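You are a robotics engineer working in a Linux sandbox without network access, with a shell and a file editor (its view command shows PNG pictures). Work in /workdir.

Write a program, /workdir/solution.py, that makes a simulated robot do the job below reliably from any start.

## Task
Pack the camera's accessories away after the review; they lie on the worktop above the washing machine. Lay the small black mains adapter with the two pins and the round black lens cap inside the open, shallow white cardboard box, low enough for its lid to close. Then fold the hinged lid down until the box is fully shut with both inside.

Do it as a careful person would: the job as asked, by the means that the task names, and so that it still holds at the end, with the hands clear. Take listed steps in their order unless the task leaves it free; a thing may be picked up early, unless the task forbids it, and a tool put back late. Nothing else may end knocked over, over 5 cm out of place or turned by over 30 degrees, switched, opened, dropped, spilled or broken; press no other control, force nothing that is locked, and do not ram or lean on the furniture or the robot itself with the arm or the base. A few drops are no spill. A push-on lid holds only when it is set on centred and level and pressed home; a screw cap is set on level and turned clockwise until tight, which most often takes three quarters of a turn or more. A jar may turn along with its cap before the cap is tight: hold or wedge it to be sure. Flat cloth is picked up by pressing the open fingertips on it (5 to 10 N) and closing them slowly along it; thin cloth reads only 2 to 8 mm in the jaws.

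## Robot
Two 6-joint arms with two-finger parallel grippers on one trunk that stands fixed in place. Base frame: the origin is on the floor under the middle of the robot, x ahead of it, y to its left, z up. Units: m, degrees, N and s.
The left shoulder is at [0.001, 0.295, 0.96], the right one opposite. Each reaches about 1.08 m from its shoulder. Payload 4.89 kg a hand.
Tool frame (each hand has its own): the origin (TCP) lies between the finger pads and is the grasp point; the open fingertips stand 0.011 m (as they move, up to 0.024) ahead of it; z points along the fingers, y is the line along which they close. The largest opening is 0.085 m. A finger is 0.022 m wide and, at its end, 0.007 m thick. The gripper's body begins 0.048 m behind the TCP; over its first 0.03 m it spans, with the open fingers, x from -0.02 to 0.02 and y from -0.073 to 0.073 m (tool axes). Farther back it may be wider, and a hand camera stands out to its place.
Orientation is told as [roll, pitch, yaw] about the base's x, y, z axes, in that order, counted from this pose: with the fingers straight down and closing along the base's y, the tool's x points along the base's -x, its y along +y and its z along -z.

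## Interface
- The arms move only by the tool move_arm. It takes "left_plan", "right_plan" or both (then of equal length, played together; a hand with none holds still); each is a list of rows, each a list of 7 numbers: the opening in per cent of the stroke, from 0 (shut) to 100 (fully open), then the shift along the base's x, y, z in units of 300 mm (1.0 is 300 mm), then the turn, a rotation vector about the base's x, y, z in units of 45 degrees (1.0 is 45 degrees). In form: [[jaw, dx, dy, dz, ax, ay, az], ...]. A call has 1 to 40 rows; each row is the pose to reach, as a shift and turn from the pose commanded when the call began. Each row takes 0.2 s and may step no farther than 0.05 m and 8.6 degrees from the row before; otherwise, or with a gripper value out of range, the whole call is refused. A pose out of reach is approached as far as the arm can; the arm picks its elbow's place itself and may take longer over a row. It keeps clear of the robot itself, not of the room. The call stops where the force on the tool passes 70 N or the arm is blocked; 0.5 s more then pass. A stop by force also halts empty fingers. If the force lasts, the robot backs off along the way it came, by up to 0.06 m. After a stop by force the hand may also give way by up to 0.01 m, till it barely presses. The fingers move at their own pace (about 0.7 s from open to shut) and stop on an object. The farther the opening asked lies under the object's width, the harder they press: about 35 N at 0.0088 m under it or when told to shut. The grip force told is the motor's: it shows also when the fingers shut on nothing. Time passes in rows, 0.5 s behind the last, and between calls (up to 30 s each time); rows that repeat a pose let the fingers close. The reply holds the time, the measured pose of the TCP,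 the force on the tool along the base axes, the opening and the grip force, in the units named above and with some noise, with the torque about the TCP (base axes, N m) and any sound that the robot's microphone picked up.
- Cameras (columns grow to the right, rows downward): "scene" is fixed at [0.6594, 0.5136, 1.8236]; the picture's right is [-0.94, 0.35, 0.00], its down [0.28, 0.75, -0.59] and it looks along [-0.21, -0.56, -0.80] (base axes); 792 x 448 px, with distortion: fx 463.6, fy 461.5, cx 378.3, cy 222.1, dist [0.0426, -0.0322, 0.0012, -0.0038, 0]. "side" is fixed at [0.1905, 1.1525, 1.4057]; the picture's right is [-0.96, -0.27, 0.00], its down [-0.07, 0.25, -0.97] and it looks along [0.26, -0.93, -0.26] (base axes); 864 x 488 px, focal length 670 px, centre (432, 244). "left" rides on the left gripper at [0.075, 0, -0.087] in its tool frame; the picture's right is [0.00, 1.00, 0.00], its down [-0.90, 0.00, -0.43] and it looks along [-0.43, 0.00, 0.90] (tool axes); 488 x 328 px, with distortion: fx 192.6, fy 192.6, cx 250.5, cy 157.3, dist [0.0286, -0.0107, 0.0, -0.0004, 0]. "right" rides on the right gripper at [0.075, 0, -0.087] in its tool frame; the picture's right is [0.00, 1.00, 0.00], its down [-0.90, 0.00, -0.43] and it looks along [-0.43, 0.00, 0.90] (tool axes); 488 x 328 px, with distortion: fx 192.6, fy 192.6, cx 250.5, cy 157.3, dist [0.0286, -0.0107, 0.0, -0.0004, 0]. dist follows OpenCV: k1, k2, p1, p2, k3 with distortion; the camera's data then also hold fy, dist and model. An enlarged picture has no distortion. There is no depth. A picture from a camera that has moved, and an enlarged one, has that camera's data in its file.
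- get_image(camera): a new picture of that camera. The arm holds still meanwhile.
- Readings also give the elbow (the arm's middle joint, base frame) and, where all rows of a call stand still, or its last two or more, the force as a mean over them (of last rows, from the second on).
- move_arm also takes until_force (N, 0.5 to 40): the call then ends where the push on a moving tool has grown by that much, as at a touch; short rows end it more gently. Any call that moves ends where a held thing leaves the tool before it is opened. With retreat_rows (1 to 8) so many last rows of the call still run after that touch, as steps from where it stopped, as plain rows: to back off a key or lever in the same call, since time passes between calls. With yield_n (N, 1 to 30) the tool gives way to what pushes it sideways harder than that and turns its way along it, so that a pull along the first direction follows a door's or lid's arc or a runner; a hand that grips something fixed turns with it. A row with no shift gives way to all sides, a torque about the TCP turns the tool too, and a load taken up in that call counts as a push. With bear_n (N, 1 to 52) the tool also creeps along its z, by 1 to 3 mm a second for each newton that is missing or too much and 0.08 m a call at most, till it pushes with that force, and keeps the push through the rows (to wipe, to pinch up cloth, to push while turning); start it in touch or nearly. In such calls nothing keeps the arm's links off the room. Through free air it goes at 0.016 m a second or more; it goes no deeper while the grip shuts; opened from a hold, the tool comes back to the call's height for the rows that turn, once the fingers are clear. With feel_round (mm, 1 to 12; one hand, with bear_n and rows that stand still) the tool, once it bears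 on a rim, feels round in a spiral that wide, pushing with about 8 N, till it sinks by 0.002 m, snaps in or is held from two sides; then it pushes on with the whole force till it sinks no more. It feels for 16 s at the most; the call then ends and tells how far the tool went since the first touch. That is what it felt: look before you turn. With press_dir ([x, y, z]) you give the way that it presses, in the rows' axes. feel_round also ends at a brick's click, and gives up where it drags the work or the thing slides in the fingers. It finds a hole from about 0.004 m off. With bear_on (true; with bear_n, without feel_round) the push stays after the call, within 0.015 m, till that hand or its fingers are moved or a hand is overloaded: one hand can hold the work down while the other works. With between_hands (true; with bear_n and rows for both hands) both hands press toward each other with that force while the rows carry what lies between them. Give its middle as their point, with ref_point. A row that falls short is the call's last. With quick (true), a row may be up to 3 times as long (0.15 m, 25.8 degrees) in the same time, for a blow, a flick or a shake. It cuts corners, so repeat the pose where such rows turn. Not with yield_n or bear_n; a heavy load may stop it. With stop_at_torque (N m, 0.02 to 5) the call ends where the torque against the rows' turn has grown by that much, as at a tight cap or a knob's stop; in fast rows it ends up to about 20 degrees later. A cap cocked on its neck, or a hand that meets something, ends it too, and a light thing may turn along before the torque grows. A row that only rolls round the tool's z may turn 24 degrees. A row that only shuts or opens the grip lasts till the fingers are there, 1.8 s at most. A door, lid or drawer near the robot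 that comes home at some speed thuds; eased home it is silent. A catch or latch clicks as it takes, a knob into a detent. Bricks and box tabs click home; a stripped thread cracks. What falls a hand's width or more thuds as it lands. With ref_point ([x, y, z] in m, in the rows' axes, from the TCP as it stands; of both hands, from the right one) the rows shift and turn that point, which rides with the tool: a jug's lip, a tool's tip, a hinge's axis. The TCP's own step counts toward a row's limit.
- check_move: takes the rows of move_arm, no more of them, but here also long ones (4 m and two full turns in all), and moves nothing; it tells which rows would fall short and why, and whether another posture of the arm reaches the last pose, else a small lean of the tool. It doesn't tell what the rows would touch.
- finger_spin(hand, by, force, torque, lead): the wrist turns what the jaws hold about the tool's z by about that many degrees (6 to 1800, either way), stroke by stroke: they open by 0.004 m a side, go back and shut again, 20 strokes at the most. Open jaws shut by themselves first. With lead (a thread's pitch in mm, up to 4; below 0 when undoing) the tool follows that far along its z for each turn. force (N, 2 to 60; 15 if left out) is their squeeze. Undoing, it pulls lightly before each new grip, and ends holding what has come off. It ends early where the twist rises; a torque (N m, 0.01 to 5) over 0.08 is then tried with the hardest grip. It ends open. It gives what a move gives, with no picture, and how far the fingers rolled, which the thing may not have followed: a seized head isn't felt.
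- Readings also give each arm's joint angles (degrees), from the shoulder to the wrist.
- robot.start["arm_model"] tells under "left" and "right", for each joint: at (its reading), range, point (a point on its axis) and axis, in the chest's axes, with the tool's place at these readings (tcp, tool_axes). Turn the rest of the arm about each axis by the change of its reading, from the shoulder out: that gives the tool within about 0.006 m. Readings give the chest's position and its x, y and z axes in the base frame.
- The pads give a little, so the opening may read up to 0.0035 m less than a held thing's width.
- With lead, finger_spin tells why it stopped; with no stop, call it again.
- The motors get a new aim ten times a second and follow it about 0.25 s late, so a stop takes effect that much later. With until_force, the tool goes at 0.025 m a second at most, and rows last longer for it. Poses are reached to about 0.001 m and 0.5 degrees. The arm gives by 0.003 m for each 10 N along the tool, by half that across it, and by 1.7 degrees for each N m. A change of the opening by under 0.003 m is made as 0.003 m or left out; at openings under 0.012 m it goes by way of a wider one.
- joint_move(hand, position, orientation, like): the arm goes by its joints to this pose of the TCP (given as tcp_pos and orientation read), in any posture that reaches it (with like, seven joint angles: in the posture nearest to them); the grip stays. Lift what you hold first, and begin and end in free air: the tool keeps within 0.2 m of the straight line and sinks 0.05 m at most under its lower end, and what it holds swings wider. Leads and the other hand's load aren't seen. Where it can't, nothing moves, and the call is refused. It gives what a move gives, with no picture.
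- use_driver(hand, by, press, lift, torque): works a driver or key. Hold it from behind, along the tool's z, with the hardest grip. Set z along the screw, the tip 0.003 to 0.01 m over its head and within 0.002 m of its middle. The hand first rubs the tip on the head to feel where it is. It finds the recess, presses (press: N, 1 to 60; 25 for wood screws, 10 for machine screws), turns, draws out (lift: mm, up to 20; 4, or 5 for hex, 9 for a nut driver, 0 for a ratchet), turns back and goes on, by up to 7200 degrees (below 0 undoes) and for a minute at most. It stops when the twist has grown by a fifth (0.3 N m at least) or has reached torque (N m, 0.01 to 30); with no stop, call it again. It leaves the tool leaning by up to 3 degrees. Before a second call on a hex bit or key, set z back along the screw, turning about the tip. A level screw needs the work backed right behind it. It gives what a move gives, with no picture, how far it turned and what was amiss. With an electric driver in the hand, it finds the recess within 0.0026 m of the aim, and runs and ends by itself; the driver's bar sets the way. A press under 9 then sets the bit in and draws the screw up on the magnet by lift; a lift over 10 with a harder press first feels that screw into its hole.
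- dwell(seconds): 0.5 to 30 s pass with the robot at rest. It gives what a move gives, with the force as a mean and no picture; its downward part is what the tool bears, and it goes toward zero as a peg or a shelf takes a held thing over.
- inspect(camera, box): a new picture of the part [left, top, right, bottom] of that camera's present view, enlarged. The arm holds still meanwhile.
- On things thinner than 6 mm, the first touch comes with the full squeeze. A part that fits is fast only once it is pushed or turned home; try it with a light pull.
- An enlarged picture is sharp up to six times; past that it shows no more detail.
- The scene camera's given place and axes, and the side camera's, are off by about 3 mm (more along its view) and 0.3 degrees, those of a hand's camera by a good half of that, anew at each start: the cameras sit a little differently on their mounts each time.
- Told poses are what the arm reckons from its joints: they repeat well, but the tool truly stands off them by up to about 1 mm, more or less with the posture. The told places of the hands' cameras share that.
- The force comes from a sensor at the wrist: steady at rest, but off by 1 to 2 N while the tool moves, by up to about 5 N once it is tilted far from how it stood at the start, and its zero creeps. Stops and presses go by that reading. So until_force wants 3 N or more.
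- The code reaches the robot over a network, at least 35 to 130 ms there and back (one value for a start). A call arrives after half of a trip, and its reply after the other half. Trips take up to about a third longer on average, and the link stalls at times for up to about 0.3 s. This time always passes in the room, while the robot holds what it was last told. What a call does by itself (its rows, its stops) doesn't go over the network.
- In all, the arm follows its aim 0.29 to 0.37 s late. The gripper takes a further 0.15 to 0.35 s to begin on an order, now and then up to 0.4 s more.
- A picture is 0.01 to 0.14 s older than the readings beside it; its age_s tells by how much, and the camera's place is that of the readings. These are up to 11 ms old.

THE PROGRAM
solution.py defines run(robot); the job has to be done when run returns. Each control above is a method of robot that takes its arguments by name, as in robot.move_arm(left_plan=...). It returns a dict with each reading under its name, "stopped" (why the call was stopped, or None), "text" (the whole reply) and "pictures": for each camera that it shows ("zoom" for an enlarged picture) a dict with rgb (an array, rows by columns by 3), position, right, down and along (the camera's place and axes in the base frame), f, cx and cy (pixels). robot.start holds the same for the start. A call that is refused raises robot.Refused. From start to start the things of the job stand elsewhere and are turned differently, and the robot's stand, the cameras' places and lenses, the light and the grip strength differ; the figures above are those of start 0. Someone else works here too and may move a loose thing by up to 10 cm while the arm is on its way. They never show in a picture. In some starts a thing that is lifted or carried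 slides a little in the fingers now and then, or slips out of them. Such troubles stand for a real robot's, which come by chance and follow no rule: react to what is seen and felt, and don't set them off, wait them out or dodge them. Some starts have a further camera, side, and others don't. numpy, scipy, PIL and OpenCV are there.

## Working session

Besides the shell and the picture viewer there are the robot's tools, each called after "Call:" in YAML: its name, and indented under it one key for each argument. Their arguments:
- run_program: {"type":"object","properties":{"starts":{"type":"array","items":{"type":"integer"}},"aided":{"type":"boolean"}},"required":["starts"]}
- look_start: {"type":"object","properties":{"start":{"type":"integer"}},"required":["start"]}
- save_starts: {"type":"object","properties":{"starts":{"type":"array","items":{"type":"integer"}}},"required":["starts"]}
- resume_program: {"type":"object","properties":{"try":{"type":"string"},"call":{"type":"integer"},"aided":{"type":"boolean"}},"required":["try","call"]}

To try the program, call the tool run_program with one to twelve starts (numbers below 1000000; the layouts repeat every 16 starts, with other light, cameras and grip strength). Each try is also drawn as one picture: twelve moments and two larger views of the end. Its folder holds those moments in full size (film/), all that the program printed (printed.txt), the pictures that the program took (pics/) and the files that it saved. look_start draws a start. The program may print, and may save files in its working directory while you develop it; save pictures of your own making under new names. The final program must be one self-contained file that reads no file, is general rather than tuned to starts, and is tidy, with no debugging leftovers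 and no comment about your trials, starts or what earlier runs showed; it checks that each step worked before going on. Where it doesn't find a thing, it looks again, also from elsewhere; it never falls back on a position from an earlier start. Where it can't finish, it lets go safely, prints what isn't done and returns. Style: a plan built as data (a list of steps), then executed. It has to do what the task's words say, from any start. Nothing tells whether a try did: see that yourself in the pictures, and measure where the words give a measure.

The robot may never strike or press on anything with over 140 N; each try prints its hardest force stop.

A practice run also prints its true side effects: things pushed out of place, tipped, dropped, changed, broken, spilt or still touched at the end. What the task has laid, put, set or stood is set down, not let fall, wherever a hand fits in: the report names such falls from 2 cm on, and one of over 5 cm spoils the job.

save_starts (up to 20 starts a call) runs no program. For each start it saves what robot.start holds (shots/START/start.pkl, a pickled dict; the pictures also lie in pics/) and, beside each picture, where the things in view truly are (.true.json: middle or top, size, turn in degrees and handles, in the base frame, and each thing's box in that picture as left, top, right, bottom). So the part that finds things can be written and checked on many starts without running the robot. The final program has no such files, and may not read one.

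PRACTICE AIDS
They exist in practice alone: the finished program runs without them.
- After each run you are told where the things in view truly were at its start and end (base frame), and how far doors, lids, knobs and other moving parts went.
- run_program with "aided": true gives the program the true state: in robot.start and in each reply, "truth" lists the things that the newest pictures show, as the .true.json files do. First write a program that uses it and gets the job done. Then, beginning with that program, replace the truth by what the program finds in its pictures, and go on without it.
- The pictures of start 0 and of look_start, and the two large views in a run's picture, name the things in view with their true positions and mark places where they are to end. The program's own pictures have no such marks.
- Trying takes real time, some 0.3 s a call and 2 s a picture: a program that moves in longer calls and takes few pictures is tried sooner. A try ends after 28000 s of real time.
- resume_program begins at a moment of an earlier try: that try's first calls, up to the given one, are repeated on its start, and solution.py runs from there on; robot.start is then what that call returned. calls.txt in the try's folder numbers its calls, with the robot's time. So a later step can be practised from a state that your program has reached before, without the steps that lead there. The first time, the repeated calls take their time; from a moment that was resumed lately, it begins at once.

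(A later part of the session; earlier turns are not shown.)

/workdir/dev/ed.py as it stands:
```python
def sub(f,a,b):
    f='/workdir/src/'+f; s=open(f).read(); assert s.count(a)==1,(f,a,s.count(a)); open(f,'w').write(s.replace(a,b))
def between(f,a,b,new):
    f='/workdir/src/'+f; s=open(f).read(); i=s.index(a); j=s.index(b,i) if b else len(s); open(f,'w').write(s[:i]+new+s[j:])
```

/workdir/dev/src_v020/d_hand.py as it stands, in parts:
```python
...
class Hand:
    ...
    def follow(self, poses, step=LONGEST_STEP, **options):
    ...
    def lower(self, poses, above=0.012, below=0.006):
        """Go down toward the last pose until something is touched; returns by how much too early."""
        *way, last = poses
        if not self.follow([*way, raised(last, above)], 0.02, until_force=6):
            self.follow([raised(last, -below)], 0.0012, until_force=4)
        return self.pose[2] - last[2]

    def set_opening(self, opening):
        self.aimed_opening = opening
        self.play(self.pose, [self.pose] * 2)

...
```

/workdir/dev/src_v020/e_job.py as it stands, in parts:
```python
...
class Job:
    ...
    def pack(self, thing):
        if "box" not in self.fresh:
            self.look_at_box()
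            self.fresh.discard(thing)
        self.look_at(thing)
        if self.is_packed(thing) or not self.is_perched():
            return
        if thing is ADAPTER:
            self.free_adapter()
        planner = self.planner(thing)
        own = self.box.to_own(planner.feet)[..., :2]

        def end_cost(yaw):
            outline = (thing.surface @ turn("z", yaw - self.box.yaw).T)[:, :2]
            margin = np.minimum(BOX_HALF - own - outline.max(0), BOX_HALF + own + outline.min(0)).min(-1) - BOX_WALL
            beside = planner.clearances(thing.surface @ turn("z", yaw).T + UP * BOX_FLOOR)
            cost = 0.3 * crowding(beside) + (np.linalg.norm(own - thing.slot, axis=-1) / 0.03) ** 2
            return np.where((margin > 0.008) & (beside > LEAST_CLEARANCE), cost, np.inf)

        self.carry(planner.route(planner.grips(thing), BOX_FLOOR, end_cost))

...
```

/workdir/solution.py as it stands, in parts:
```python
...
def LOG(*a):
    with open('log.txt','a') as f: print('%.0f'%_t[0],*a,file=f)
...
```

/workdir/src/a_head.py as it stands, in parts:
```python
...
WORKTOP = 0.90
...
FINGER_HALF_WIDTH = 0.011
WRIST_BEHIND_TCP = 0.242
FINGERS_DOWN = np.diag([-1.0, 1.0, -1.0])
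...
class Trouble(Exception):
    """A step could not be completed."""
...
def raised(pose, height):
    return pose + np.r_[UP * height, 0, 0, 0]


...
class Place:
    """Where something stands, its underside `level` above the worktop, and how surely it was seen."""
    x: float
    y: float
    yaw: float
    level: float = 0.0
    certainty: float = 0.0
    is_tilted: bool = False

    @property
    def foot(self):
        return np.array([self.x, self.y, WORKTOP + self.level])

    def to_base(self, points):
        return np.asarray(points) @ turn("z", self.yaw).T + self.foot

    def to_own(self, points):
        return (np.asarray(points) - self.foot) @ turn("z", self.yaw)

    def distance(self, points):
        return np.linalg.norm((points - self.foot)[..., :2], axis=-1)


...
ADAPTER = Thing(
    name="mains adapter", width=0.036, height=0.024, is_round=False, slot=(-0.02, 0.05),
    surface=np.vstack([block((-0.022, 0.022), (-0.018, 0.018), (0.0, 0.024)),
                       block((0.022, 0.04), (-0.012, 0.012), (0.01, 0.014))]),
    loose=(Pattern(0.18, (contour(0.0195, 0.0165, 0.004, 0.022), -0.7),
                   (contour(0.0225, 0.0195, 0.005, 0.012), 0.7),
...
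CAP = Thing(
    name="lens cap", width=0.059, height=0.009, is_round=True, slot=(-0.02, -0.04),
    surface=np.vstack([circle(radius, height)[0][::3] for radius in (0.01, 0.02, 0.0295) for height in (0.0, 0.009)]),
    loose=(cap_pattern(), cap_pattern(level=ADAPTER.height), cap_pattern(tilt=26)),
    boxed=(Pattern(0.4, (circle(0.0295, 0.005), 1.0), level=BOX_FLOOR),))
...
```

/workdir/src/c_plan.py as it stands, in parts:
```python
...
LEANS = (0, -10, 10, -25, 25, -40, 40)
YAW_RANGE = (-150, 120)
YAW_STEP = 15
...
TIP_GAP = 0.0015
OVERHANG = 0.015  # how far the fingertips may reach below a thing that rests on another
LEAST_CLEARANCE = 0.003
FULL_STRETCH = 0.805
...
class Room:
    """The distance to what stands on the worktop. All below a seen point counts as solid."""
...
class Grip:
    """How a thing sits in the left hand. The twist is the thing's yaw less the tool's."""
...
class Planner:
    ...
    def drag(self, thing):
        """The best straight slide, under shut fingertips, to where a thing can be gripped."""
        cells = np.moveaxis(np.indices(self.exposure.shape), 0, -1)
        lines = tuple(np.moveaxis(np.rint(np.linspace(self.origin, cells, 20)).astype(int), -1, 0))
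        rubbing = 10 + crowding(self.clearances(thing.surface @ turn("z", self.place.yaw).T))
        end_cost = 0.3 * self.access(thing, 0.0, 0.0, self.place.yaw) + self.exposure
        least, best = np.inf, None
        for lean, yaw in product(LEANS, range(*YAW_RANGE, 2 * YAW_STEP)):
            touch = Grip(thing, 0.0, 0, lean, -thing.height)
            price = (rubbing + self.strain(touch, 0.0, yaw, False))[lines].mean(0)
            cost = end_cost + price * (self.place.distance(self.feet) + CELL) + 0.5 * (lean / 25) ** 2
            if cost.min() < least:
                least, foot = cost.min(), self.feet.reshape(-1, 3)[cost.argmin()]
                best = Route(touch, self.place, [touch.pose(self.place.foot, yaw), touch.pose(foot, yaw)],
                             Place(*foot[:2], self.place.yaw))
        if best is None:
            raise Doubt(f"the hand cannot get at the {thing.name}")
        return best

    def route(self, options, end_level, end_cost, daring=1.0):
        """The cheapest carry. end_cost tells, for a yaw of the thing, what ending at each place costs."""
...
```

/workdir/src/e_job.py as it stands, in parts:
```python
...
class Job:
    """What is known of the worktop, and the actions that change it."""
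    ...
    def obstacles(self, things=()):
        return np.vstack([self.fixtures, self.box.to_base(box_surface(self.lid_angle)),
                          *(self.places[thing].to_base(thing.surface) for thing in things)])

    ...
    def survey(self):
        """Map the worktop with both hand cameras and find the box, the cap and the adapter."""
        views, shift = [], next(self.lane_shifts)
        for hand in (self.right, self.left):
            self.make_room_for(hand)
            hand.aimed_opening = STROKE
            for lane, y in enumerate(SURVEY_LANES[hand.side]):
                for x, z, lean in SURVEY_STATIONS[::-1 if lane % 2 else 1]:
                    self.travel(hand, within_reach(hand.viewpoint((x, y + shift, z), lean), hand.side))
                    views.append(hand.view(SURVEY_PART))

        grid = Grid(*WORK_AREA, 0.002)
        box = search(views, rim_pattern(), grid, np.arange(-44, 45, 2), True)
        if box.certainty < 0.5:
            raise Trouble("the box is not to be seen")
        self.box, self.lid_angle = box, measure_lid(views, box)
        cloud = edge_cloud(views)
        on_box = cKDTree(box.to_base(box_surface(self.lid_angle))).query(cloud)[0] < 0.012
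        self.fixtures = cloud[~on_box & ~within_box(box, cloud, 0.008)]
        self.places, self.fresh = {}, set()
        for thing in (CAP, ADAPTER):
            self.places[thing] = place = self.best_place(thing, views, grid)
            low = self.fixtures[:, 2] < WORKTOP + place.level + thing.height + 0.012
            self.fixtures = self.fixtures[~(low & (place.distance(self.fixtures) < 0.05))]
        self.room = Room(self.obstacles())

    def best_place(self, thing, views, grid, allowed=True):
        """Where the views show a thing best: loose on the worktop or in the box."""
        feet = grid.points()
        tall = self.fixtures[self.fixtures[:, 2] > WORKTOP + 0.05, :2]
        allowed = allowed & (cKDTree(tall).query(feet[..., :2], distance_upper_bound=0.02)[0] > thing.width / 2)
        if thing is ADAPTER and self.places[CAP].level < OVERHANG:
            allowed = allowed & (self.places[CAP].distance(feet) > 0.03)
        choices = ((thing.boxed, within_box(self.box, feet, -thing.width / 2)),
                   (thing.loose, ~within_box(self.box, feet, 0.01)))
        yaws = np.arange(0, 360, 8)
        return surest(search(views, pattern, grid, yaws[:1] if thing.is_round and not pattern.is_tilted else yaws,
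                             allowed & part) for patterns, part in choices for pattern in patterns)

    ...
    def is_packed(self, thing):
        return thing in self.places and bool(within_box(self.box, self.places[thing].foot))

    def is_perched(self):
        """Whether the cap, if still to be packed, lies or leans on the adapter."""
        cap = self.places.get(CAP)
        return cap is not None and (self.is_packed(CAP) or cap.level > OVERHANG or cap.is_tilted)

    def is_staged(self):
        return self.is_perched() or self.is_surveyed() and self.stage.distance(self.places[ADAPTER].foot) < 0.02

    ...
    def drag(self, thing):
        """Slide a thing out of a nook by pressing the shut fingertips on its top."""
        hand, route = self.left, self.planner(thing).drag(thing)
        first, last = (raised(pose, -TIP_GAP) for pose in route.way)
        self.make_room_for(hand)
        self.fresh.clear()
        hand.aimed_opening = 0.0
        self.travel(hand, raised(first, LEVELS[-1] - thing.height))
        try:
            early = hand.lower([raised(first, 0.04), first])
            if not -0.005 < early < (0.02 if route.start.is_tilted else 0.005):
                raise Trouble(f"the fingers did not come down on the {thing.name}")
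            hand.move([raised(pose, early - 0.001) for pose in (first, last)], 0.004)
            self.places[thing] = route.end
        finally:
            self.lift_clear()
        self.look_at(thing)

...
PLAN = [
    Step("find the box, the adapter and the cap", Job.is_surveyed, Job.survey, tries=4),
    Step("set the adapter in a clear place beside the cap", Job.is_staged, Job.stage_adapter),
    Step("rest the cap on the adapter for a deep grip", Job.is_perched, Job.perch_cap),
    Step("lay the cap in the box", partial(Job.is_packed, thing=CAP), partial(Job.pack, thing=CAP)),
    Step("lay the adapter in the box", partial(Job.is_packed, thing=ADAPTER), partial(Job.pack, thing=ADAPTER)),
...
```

```bash
cd /workdir; grep -v '^[0-9]*   [lr] ' runs/022_start115/log.txt | cut -c1-170; grep -A9 DRAG runs/022_start115/log.txt | cut -c1-150
```

```text
203 BOX (0.6998 -0.1603 -0 L0.000 c1.76) 98.0 [0.7, -0.16, 0.918] -90.0 98.0
203 SEE lens cap 36 (0.8196 0.2090 0 L0.000 c1.34) err -0.4 -1.0 yaw +0 L0.000 tilt 0
203 SEE mains adapter 36 (0.6614 0.0934 346 L0.000 c1.29) err -1.9 -0.8 yaw -0 L0.000 tilt 0
238 SEE lens cap 3 (0.8202 0.2096 0 L0.000 c2.14) err +0.2 -0.4 yaw +0 L0.000 tilt 0
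243 SEE mains adapter 3 (0.6617 0.0930 347 L0.000 c1.63) err -1.6 -1.2 yaw +1 L0.000 tilt 0
243 DRAG mains adapter lean 25 yaw -60.0 (0.6617 0.0930 347 L0.000 c1.63) (0.6680 0.1560 347 L0.000 c0.00)
260 EARLY -0.8
272 SEE mains adapter 3 (0.6676 0.1557 346 L0.000 c1.83) err -1.8 -0.7 yaw +1 L0.000 tilt 0
278 SEE lens cap 3 (0.8207 0.2087 0 L0.000 c2.12) err +0.7 -1.3 yaw +0 L0.000 tilt 0
278 CARRY mains adapter lean 10 yaw -14>-14 cost 3.6 toll 0.4 clear 17 top 1.001 (0.9076 0.1797 -14 L0.000 c0.00)
296 EARLY -0.7
308 EARLY -0.2
316 SEE mains adapter 3 (0.9072 0.1793 347 L0.000 c1.75) err -2.1 +0.1 yaw +1 L0.000 tilt 0
321 SEE lens cap 3 (0.8205 0.2093 0 L0.000 c2.15) err +0.5 -0.7 yaw +0 L0.000 tilt 0
321 CARRY lens cap lean 10 yaw 15>0 cost 2.4 toll 0.2 clear 18 top 0.960 (0.9072 0.1793 347 L0.024 c1.75)
340 EARLY -0.3
350 EARLY -0.3
359 SEE lens cap 3 (0.9078 0.1784 0 L0.024 c2.15) err +0.8 -0.6 yaw +0 L0.024 tilt 0
369 BOX (0.7002 -0.1599 -0 L0.000 c2.01) 97.5 [0.7, -0.16, 0.918] -90.0 98.0
380 SEE lens cap 3 (0.9076 0.1782 0 L0.024 c2.06) err +0.6 -0.8 yaw +0 L0.024 tilt 0
380 CARRY lens cap lean 10 yaw -15>-15 cost 6.5 toll 0.8 clear 17 top 1.077 (0.6836 -0.1738 -15 L0.003 c0.00)
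394 EARLY -0.6
408 EARLY -0.5
421 BOX (0.7006 -0.1602 -0 L0.000 c2.04) 97.5 [0.7, -0.16, 0.918] -90.0 97.9
421 SEE lens cap 3 (0.6826 -0.1741 0 L0.003 c1.95) err -0.4 -0.1 yaw +0 L0.004 tilt 0
432 SEE mains adapter 3 (0.9076 0.1797 347 L0.000 c1.72) err -1.7 +0.5 yaw +1 L0.000 tilt 0
432 CARRY mains adapter lean 25 yaw -13>47 cost 7.4 toll 0.5 clear 32 top 1.097 (0.7236 -0.1163 47 L0.003 c0.00)
450 EARLY -0.6
463 EARLY 0.9
476 BOX (0.7003 -0.1605 -0 L0.000 c2.02) 97.5 [0.7, -0.16, 0.918] -90.0 97.9
476 SEE lens cap 3 (0.6823 -0.1736 0 L0.003 c1.92) err -0.7 +0.4 yaw +0 L0.004 tilt 0
476 SEE mains adapter 3 (0.7247 -0.1160 48 L0.003 c1.67) err -0.2 -0.5 yaw +1 L0.004 tilt 0
506 EARLY -1.4
243 DRAG mains adapter lean 25 yaw -60.0 (0.6617 0.0930 347 L0.000 c1.63) (0.6680 0.1560 347 L0.000 c0.00)
250   l 9 [0.6567, 0.102, 1.0968] [0.1, -24.9, -59.8] F [-0.2, 0.9, 0.2] w 0.0 
257   l 8 [0.6571, 0.1019, 0.9633] [0.1, -25.0, -60.3] F [0.3, 0.8, 0.4] w 0.0 
260   l 16 [0.6567, 0.1019, 0.9499] [0.1, -25.0, -60.0] F [-0.4, 0.6, 0.6] w 0.0 stopped in row 15 (left hand): the force on the tool changed by as mu
260 EARLY -0.8
264   l 17 [0.6624, 0.1644, 0.9498] [0.1, -25.1, -60.0] F [-0.1, -0.6, 3.2] w 0.0 
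266   l 6 [0.6621, 0.1652, 1.0744] [0.2, -25.0, -60.0] F [-0.2, 0.6, 0.2] w 0.0 
269   l 9 [0.6122, 0.0856, 1.1516] [0.1, -0.3, 0.2] F [0.1, 1.0, -0.1] w 0.0853 
270   l 4 [0.722, 0.1568, 1.1535] [-0.5, -0.1, 0.1] F [0.3, 0.4, -0.1] w 0.0853 
272   l 4 [0.6123, 0.2265, 1.1515] [0.1, 0.0, -0.2] F [0.2, 0.6, 0.0] w 0.0853 
```

```bash
cd /workdir && grep -A12 '^170 EARLY' runs/020_start114/log.txt | cut -c1-170; awk '$2>168 && $2<186' runs/020_start114/calls.txt
```

```text
170 EARLY 0.4
171   l 1 [0.723, 0.2133, 0.9222] [-0.2, -10.1, -149.9] F [0.4, -0.5, -0.2] w 0.0708 
173   l 2 [0.7232, 0.213, 0.923] [-0.1, -10.0, -150.0] F [0.2, -0.8, 2.7] w 0.0583 
175   l 6 [0.8102, 0.2381, 0.9603] [0.1, -10.2, -134.8] F [-0.5, 0.1, -0.1] w 0.0473 stopped in row 6 (left hand): the held thing left the tool; the commanded pose i
176   l 2 [0.8103, 0.2383, 0.9601] [0.1, -10.3, -134.7] F [0.3, -0.2, 0.2] w 0.0716 
178   l 6 [0.8103, 0.2383, 1.0749] [0.1, -10.2, -134.7] F [0.4, -0.1, -0.2] w 0.0716 
183   l 19 [0.7517, 0.1639, 1.1527] [0.2, -0.1, -0.1] F [0.5, -0.4, -0.5] w 0.0716 
184   l 3 [0.8266, 0.2419, 1.1523] [-0.4, 0.0, 0.1] F [0.0, -0.4, -0.7] w 0.0716 
186   l 3 [0.7519, 0.3034, 1.1518] [0.1, 0.0, 0.2] F [0.2, 0.0, -0.7] w 0.0716 
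186 SEE mains adapter 3 (0.7267 0.1547 0 L0.000 c-1.00) err -81.0 -77.3 yaw +129 L0.000 tilt 0
188   l 4 [0.7519, 0.164, 1.1534] [0.3, -0.1, -0.3] F [0.0, 0.1, -0.8] w 0.0716 
189   l 3 [0.8267, 0.2421, 1.1518] [-0.4, 0.1, 0.1] F [-0.8, -0.1, -0.2] w 0.0716 
191   l 3 [0.7523, 0.3038, 1.1523] [0.1, 0.1, -0.3] F [0.1, -0.1, -0.4] w 0.0716 
111 169.9 s move_arm
112 170.8 s move_arm
113 173.0 s move_arm
114 174.7 s move_arm
115 176.2 s move_arm
116 178.2 s move_arm
117 182.8 s move_arm
118 182.8 s inspect
119 184.2 s move_arm
120 184.2 s inspect
121 185.6 s move_arm
122 185.6 s inspect
```

Call:
run_program:
  starts: [113,114,117,120]
  aided: true

```text
start 113: the program ran to its end; ended at 353 s after 189 calls; force stops 0; side effects: none; picture: runs/023_start113/film.png
truly, at the start (base frame, m): mains adapter middle [0.76, 0.367, 0.912], turned -38.0 degrees; camera box inside top [0.65, -0.11, 0.903], turned -90.0 degrees; lens cap middle [0.77, 0.26, 0.905], turned -90.0 degrees; camera box lid middle [0.75, -0.111, 1.026], turned to 98.0 degrees (shut 0.0, open 150.0); right heat dial middle [0.85, -0.162, 1.192], turned to 0.0 degrees (shut 0.0, open 300.0); camera box middle [0.65, -0.11, 0.918], turned -90.0 degrees; fryer timer dial middle [0.856, -0.054, 1.192], turned to 0.0 degrees (shut 0.0, open 300.0); guide leaflet middle [0.65, -0.055, 0.904], its own corners [[0.598, -0.023, 0.904], [0.602, -0.093, 0.904], [0.702, -0.087, 0.904], [0.698, -0.018, 0.904]], 100% lying open; latte mug middle [0.621, 0.093, 0.964], turned 166.0 degrees; right fryer drawer middle [0.868, -0.171, 0.996], slid to 0.0 (shut 0.0, open 0.2); left heat dial middle [0.862, 0.054, 1.192], turned to 0.0 degrees (shut 0.0, open 300.0)
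truly, at the end (base frame, m): mains adapter middle [0.618, -0.061, 0.916], turned -126.0 degrees; camera box inside top [0.65, -0.11, 0.903], turned -90.0 degrees; lens cap middle [0.64, -0.123, 0.908], turned -92.0 degrees; camera box lid middle [0.65, -0.11, 0.939], turned to -0.0 degrees (shut 0.0, open 150.0); tumbler middle [0.67, 0.325, 0.946], turned -90.0 degrees
truly, parts that move: camera box lid turns from 0 (shut) to 150 (open) degrees: 98 at the start, -0 to 98 on the way, -0 at the end; right heat dial turns from 0 (shut) to 300 (open) degrees: 0 at the start, 0 to 0 on the way, 0 at the end; fryer timer dial turns from 0 (shut) to 300 (open) degrees: 0 at the start, 0 to 0 on the way, 0 at the end; right fryer drawer slides from 0 (shut) to 200 (open) mm: 0 at the start, 0 to 0 on the way, 0 at the end; left heat dial turns from 0 (shut) to 300 (open) degrees: 0 at the start, 0 to 0 on the way, 0 at the end; left fryer drawer slides from 0 (shut) to 200 (open) mm: 0 at the start, 0 to 0 on the way, 0 at the end; washer power button slides from 0 (shut) to 2 (open) mm: -0 at the start, -0 to -0 on the way, -0 at the end; program dial turns from 0 (shut) to 324 (open) degrees: 0 at the start, 0 to 0 on the way, 0 at the end
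Done.

start 114: the program ran to its end; ended at 363 s after 189 calls; force stops 0; side effects: none; picture: runs/023_start114/film.png
truly, at the start (base frame, m): mains adapter middle [0.523, 0.208, 0.912], turned -67.0 degrees; camera box inside top [0.6, -0.16, 0.903], turned -90.0 degrees; lens cap middle [0.72, 0.21, 0.905], turned -90.0 degrees; camera box lid middle [0.7, -0.16, 1.026], turned to 98.0 degrees (shut 0.0, open 150.0); latte mug middle [0.571, 0.043, 0.964], turned 166.0 degrees; tea mug middle [0.641, 0.098, 0.954], turned 167.0 degrees; tumbler middle [0.62, 0.275, 0.946], turned -90.0 degrees; left heat dial middle [0.812, 0.004, 1.192], turned to 0.0 degrees (shut 0.0, open 300.0); fryer timer dial middle [0.806, -0.104, 1.192], turned to 0.0 degrees (shut 0.0, open 300.0)
truly, at the end (base frame, m): mains adapter middle [0.576, -0.118, 0.916], turned -128.0 degrees; camera box inside top [0.6, -0.16, 0.903], turned -90.0 degrees; lens cap middle [0.589, -0.19, 0.908], turned -54.0 degrees; camera box lid middle [0.6, -0.16, 0.939], turned to -0.0 degrees (shut 0.0, open 150.0); tumbler middle [0.62, 0.275, 0.946], turned -90.0 degrees; right heat dial middle [0.801, -0.212, 1.192], turned to 0.0 degrees (shut 0.0, open 300.0); camera box middle [0.6, -0.16, 0.918], turned -90.0 degrees
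truly, parts that move: camera box lid turns from 0 (shut) to 150 (open) degrees: 98 at the start, -0 to 98 on the way, -0 at the end; left heat dial turns from 0 (shut) to 300 (open) degrees: 0 at the start, 0 to 0 on the way, 0 at the end; fryer timer dial turns from 0 (shut) to 300 (open) degrees: 0 at the start, 0 to 0 on the way, 0 at the end; right heat dial turns from 0 (shut) to 300 (open) degrees: 0 at the start, 0 to 0 on the way, 0 at the end; left fryer drawer slides from 0 (shut) to 200 (open) mm: 0 at the start, 0 to 0 on the way, 0 at the end; right fryer drawer slides from 0 (shut) to 200 (open) mm: 0 at the start, 0 to 0 on the way, 0 at the end; small cabinet door turns from 0 (shut) to 100 (open) degrees: 0 at the start, 0 to 0 on the way, 0 at the end; tap spout turns from 0 (shut) to 60 (open) degrees: 0 at the start, 0 to 0 on the way, 0 at the end
Done.

start 117: the program ran to its end; ended at 391 s after 206 calls; force stops 0; side effects: none; picture: runs/023_start117/film.png
truly, at the start (base frame, m): mains adapter middle [0.579, 0.138, 0.912], turned 172.0 degrees; camera box inside top [0.6, -0.21, 0.903], turned -90.0 degrees; lens cap middle [0.72, 0.16, 0.905], turned -90.0 degrees; camera box lid middle [0.7, -0.21, 1.026], turned to 98.0 degrees (shut 0.0, open 150.0); latte mug middle [0.571, -0.007, 0.964], turned 166.0 degrees; tea mug middle [0.641, 0.048, 0.954], turned 167.0 degrees; tumbler middle [0.62, 0.225, 0.946], turned -90.0 degrees; left heat dial middle [0.812, -0.046, 1.192], turned to 0.0 degrees (shut 0.0, open 300.0); fryer timer dial middle [0.806, -0.154, 1.192], turned to 0.0 degrees (shut 0.0, open 300.0); guide leaflet middle [0.6, -0.155, 0.904], its own corners [[0.548, -0.123, 0.904],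 [0.552, -0.193, 0.904], [0.652, -0.187, 0.904], [0.648, -0.117, 0.904]], 100% lying open; right heat dial middle [0.801, -0.262, 1.192], turned to 0.0 degrees (shut 0.0, open 300.0); soap drawer middle [0.542, 0.154, 0.791], slid to 0.0 (shut 0.0, open 0.19)
truly, at the end (base frame, m): mains adapter middle [0.569, -0.161, 0.916], turned 124.0 degrees; camera box inside top [0.6, -0.21, 0.903], turned -90.0 degrees; lens cap middle [0.597, -0.231, 0.908], turned -149.0 degrees; camera box lid middle [0.6, -0.21, 0.939], turned to -0.0 degrees (shut 0.0, open 150.0); right heat dial middle [0.801, -0.262, 1.192], turned to 0.0 degrees (shut 0.0, open 300.0); tumbler middle [0.62, 0.225, 0.946], turned -90.0 degrees; camera box middle [0.6, -0.21, 0.918], turned -90.0 degrees; fryer timer dial middle [0.806, -0.154, 1.192], turned to 0.0 degrees (shut 0.0, open 300.0); right fryer drawer middle [0.818, -0.271, 0.996], slid to 0.0 (shut 0.0, open 0.2); guide leaflet middle [0.6, -0.155, 0.904], its own corners [[0.548, -0.123, 0.904], [0.552, -0.193, 0.904], [0.652, -0.187, 0.904], [0.648, -0.117, 0.904]], 100% lying open
truly, parts that move: camera box lid turns from 0 (shut) to 150 (open) degrees: 98 at the start, -0 to 98 on the way, -0 at the end; left heat dial turns from 0 (shut) to 300 (open) degrees: 0 at the start, 0 to 0 on the way, 0 at the end; fryer timer dial turns from 0 (shut) to 300 (open) degrees: 0 at the start, 0 to 0 on the way, 0 at the end; right heat dial turns from 0 (shut) to 300 (open) degrees: 0 at the start, 0 to 0 on the way, 0 at the end; soap drawer slides from 0 (shut) to 190 (open) mm: 0 at the start, 0 to 0 on the way, 0 at the end; left fryer drawer slides from 0 (shut) to 200 (open) mm: 0 at the start, 0 to 0 on the way, 0 at the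 end; right fryer drawer slides from 0 (shut) to 200 (open) mm: 0 at the start, 0 to 0 on the way, 0 at the end; small cabinet door turns from 0 (shut) to 100 (open) degrees: 0 at the start, 0 to 0 on the way, 0 at the end
Done.

start 120: the program ran to its end; ended at 349 s after 189 calls; force stops 0; side effects: none; picture: runs/023_start120/film.png
truly, at the start (base frame, m): mains adapter middle [0.536, 0.249, 0.912], turned -56.0 degrees; camera box inside top [0.6, -0.11, 0.903], turned -90.0 degrees; lens cap middle [0.72, 0.26, 0.905], turned -90.0 degrees; camera box lid middle [0.7, -0.111, 1.026], turned to 98.0 degrees (shut 0.0, open 150.0); latte mug middle [0.571, 0.093, 0.964], turned 166.0 degrees; right heat dial middle [0.8, -0.162, 1.192], turned to 0.0 degrees (shut 0.0, open 300.0); camera box middle [0.6, -0.11, 0.918], turned -90.0 degrees; fryer timer dial middle [0.806, -0.054, 1.192], turned to 0.0 degrees (shut 0.0, open 300.0); guide leaflet middle [0.6, -0.055, 0.904], its own corners [[0.548, -0.023, 0.904], [0.552, -0.093, 0.904], [0.652, -0.087, 0.904], [0.648, -0.018, 0.904]], 100% lying open; tea mug middle [0.641, 0.148, 0.954], turned 167.0 degrees
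truly, at the end (base frame, m): mains adapter middle [0.585, -0.065, 0.916], turned -102.0 degrees; camera box inside top [0.6, -0.11, 0.903], turned -90.0 degrees; lens cap middle [0.589, -0.138, 0.908], turned -72.0 degrees; camera box lid middle [0.6, -0.11, 0.939], turned to -0.0 degrees (shut 0.0, open 150.0); tumbler middle [0.62, 0.325, 0.946], turned -90.0 degrees; right heat dial middle [0.8, -0.162, 1.192], turned to 0.0 degrees (shut 0.0, open 300.0); tea mug middle [0.641, 0.148, 0.954], turned 167.0 degrees; latte mug middle [0.571, 0.093, 0.964], turned 166.0 degrees
truly, parts that move: camera box lid turns from 0 (shut) to 150 (open) degrees: 98 at the start, -0 to 98 on the way, -0 at the end; right heat dial turns from 0 (shut) to 300 (open) degrees: 0 at the start, 0 to 0 on the way, 0 at the end; fryer timer dial turns from 0 (shut) to 300 (open) degrees: 0 at the start, 0 to 0 on the way, 0 at the end; left heat dial turns from 0 (shut) to 300 (open) degrees: 0 at the start, 0 to 0 on the way, 0 at the end; left fryer drawer slides from 0 (shut) to 200 (open) mm: 0 at the start, 0 to 0 on the way, 0 at the end; right fryer drawer slides from 0 (shut) to 200 (open) mm: 0 at the start, 0 to 0 on the way, 0 at the end; small cabinet door turns from 0 (shut) to 100 (open) degrees: 0 at the start, 0 to 0 on the way, 0 at the end; tap spout turns from 0 (shut) to 60 (open) degrees: 0 at the start, 0 to 0 on the way, 0 at the end
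Done.
```

Call:
resume_program:
  try: "020_start114"
  call: 116
  aided: true

```text
start 114: the program ran to its end; ended at 661 s after 359 calls; force stops 0; side effects: none; picture: runs/024_start114/film.png
truly, at the start (base frame, m): mains adapter middle [0.523, 0.208, 0.912], turned -67.0 degrees; camera box inside top [0.6, -0.16, 0.903], turned -90.0 degrees; lens cap middle [0.72, 0.21, 0.905], turned -90.0 degrees; camera box lid middle [0.7, -0.16, 1.026], turned to 98.0 degrees (shut 0.0, open 150.0); latte mug middle [0.571, 0.043, 0.964], turned 166.0 degrees; tea mug middle [0.641, 0.098, 0.954], turned 167.0 degrees; tumbler middle [0.62, 0.275, 0.946], turned -90.0 degrees; left heat dial middle [0.812, 0.004, 1.192], turned to 0.0 degrees (shut 0.0, open 300.0); fryer timer dial middle [0.806, -0.104, 1.192], turned to 0.0 degrees (shut 0.0, open 300.0)
truly, at the end (base frame, m): mains adapter middle [0.802, 0.225, 0.912], turned -129.0 degrees; camera box inside top [0.6, -0.16, 0.903], turned -90.0 degrees; lens cap middle [0.767, 0.213, 0.917], turned -50.0 degrees; camera box lid middle [0.7, -0.16, 1.026], turned to 98.0 degrees (shut 0.0, open 150.0); tumbler middle [0.62, 0.275, 0.946], turned -90.0 degrees; right heat dial middle [0.801, -0.212, 1.192], turned to 0.0 degrees (shut 0.0, open 300.0); camera box middle [0.6, -0.16, 0.918], turned -90.0 degrees
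truly, parts that move: camera box lid turns from 0 (shut) to 150 (open) degrees: 98 at the start, 98 to 98 on the way, 98 at the end; left heat dial turns from 0 (shut) to 300 (open) degrees: 0 at the start, 0 to 0 on the way, 0 at the end; fryer timer dial turns from 0 (shut) to 300 (open) degrees: 0 at the start, 0 to 0 on the way, 0 at the end; right heat dial turns from 0 (shut) to 300 (open) degrees: 0 at the start, 0 to 0 on the way, 0 at the end; left fryer drawer slides from 0 (shut) to 200 (open) mm: 0 at the start, 0 to 0 on the way, 0 at the end; right fryer drawer slides from 0 (shut) to 200 (open) mm: 0 at the start, 0 to 0 on the way, 0 at the end; small cabinet door turns from 0 (shut) to 100 (open) degrees: 0 at the start, 0 to 0 on the way, 0 at the end; tap spout turns from 0 (shut) to 60 (open) degrees: 0 at the start, 0 to 0 on the way, 0 at the end
Trying to lay the cap in the box: the hand cannot get at the lens cap.
Trying to lay the cap in the box: the hand cannot get at the lens cap.
Trying to lay the cap in the box: the hand cannot get at the lens cap.
Trying to lay the cap in the box: the hand cannot get at the lens cap.
Not done: find the box, the adapter and the cap; set the adapter in a clear place beside the cap; rest the cap on the adapter for a deep grip; lay the cap in the box; lay the adapter in the box; fold the lid down; make sure that the box is shut.
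```

```bash
cd /workdir
grep -v '^[0-9]*   [lr] ' runs/024_start114/log.txt | cut -c1-170 | head -14; ls runs/024_start114;  grep -h -E 'CARRY|DRAG|EARLY' runs/023_start11[34]/log.txt | cut -c1-130
```

```text
243 BOX (0.5984 -0.1603 0 L0.000 c1.55) 98.25 [0.6, -0.16, 0.918] -90.0 98.0
243 SEE lens cap 36 (0.7668 0.2142 34 L0.000 c0.90 T) err -0.2 +1.2 yaw +0 L-0.002 tilt 28
243 SEE mains adapter 36 (0.7734 0.2434 226 L0.000 c0.74) err -34.3 +11.4 yaw -5 L0.000 tilt 0
280 BOX (0.5988 -0.1606 0 L0.000 c2.02) 98.25 [0.6, -0.16, 0.918] -90.0 98.0
292 SEE lens cap 3 (0.7679 0.2153 37 L0.000 c1.67 T) err +0.9 +2.3 yaw +0 L-0.002 tilt 28
362 BOX (0.5984 -0.1603 0 L0.000 c1.52) 98.25 [0.6, -0.16, 0.918] -90.0 98.0
362 SEE lens cap 36 (0.7668 0.2142 34 L0.000 c0.93 T) err -0.2 +1.2 yaw +0 L-0.002 tilt 28
362 SEE mains adapter 36 (0.8061 0.2354 54 L0.000 c0.71) err -1.6 +3.4 yaw -177 L0.000 tilt 0
400 BOX (0.5988 -0.1606 0 L0.000 c2.02) 98.5 [0.6, -0.16, 0.918] -90.0 98.0
412 SEE lens cap 3 (0.7679 0.2153 37 L0.000 c1.65 T) err +0.9 +2.3 yaw +0 L-0.002 tilt 28
483 BOX (0.5984 -0.1603 0 L0.000 c1.47) 98.25 [0.6, -0.16, 0.918] -90.0 98.0
483 SEE lens cap 36 (0.7675 0.2142 34 L0.000 c0.90 T) err +0.5 +1.2 yaw +0 L-0.002 tilt 28
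483 SEE mains adapter 36 (0.9028 0.2654 88 L0.000 c0.68) err +95.1 +33.4 yaw -143 L0.000 tilt 0
521 BOX (0.5988 -0.1606 0 L0.000 c2.00) 98.5 [0.6, -0.16, 0.918] -90.0 98.0
calls.txt
film
film.png
log.txt
looks.pkl
pics
printed.txt
solution.py
102 CARRY mains adapter lean -25 yaw -40>-40 cost 3.0 toll 1.9 clear 16 top 0.941 (0.7926 0.3577 -40 L0.000 c0.00)
122 EARLY -1.1
131 EARLY -1.0
148 CARRY lens cap lean -10 yaw -45>-45 cost 2.1 toll 0.4 clear 16 top 0.960 (0.7908 0.3567 323 L0.024 c1.77)
169 EARLY -0.8
180 EARLY -1.4
212 CARRY lens cap lean 10 yaw -30>-30 cost 6.8 toll 0.8 clear 27 top 1.077 (0.6392 -0.1229 -30 L0.003 c0.00)
229 EARLY -1.0
243 EARLY -1.4
269 CARRY mains adapter lean 0 yaw -37>-127 cost 9.1 toll 0.0 clear 16 top 1.095 (0.6238 -0.0517 -127 L0.003 c0.00)
288 EARLY -1.0
303 EARLY 0.3
348 EARLY -1.1
107 CARRY mains adapter lean -25 yaw -69>-129 cost 4.8 toll 1.1 clear 14 top 1.002 (0.8073 0.2351 -129 L0.000 c0.00)
129 EARLY -0.1
142 EARLY 3.4
162 CARRY lens cap lean 10 yaw -150>-120 cost 2.4 toll 0.1 clear 16 top 0.960 (0.8048 0.2349 232 L0.024 c1.96)
185 EARLY 0.3
194 EARLY 1.0
225 CARRY lens cap lean -10 yaw 45>45 cost 7.3 toll 1.5 clear 18 top 1.077 (0.5892 -0.1886 45 L0.003 c0.00)
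242 EARLY 0.3
256 EARLY 0.1
279 CARRY mains adapter lean -10 yaw -128>-128 cost 4.9 toll 0.1 clear 25 top 1.096 (0.5811 -0.1095 -128 L0.003 c0.00)
304 EARLY 0.5
316 EARLY 1.8
359 EARLY -1.7
```

```bash
cd /workdir && cat > /tmp/e2.py <<'E'
from ed import *
A,B,Cc,D,Ee=('a_head.py','b_see.py','c_plan.py','d_hand.py','e_job.py')
between(Ee,'        self.places, self.fresh = {}, set()','    def best_place(self','''        self.fresh.clear()
        self.places[CAP] = cap = self.best_place(CAP, views, grid)
        if cap.is_raised:  # it hides the adapter, which lies under it or under its high side
            self.places[ADAPTER] = Place(*cap.to_base([0.045 * cap.is_tilted, 0, 0])[:2], cap.yaw)
        else:
            self.places[ADAPTER] = self.best_place(ADAPTER, views, grid)
        apart = np.min([place.distance(self.fixtures) for place in self.places.values()], 0) > 0.05
        self.fixtures = self.fixtures[apart | (self.fixtures[:, 2] > WORKTOP + 0.045)]
        self.room = Room(self.obstacles())

''')
sub(Ee,'if thing is ADAPTER and self.places[CAP].level < OVERHANG:','if thing is ADAPTER:')
sub(A,'''    def to_base(self, points):''','''    @property
    def is_raised(self):
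        return self.level > OVERHANG or self.is_tilted

    def to_base(self, points):''')
sub(Cc,'OVERHANG = 0.015  # how far the fingertips may reach below a thing that rests on another\n','')
sub(A,'WRIST_BEHIND_TCP','OVERHANG = 0.015  # how far the fingertips may reach below a thing that rests on another\nWRIST_BEHIND_TCP')
between(Ee,'        """Whether the cap, if still','    def is_staged','''        return self.is_packed(CAP) or CAP in self.places and self.places[CAP].is_raised

''')
sub(Cc,'''        least, best = np.inf, None
        for lean, yaw in product(LEANS, range(*YAW_RANGE, 2 * YAW_STEP)):
            touch = Grip(thing, 0.0, 0, lean, -thing.height)
''','''        least, best = np.inf, None
        for lean, yaw in product(LEANS, range(*YAW_RANGE, 2 * YAW_STEP)):
            touch = Grip(thing, 0.0, 0, lean, -(ADAPTER if self.place.is_tilted else thing).height)
''')
between(Ee,'            early = hand.lower([raised(first, 0.04), first])','            self.places[thing] = route.end\n        finally','''            early = hand.lower([raised(first, 0.04), first], 0.012, 0.018)
            if abs(early) > 0.005 and not route.start.is_tilted:
                raise Trouble(f"the fingers did not come down on the {thing.name}")
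            hand.follow([raised(last, early)], 0.004, bear_n=4, press_dir=[0, 0, -1])
''')
E
PYTHONPATH=dev python /tmp/e2.py; cat > dev/force_slip.py <<'E'

_deliver=Job.deliver; _F=[1]
def deliver(self,route):
    if route.grip.thing is CAP and route.end.level>.02 and _F:
        _F.pop(); h=self.left; rng=np.random.default_rng(int(self.box.certainty*1e6))
        a,b=route.way[0],route.way[-1]; L=np.linalg.norm((b-a)[:2]); d=rng.uniform(.018,.05); off=rng.uniform(-.012,.012,2)
        p=b+(a-b)*d/L; p[:2]+=off; LOG('FORCED',d,off)
        h.follow([a,p]); h.set_opening(.07); h.aimed_opening=0; h.readings['stopped']='left the tool'
        self.places[CAP]=replace(route.start,x=b[0],y=b[1]); raise Trouble('forced slip')
    return _deliver(self,route)
Job.deliver=deliver
del PLAN[4:]
E
./mk.sh && cat dev/force_slip.py >> solution.py
```

```text
1218 solution.py
```

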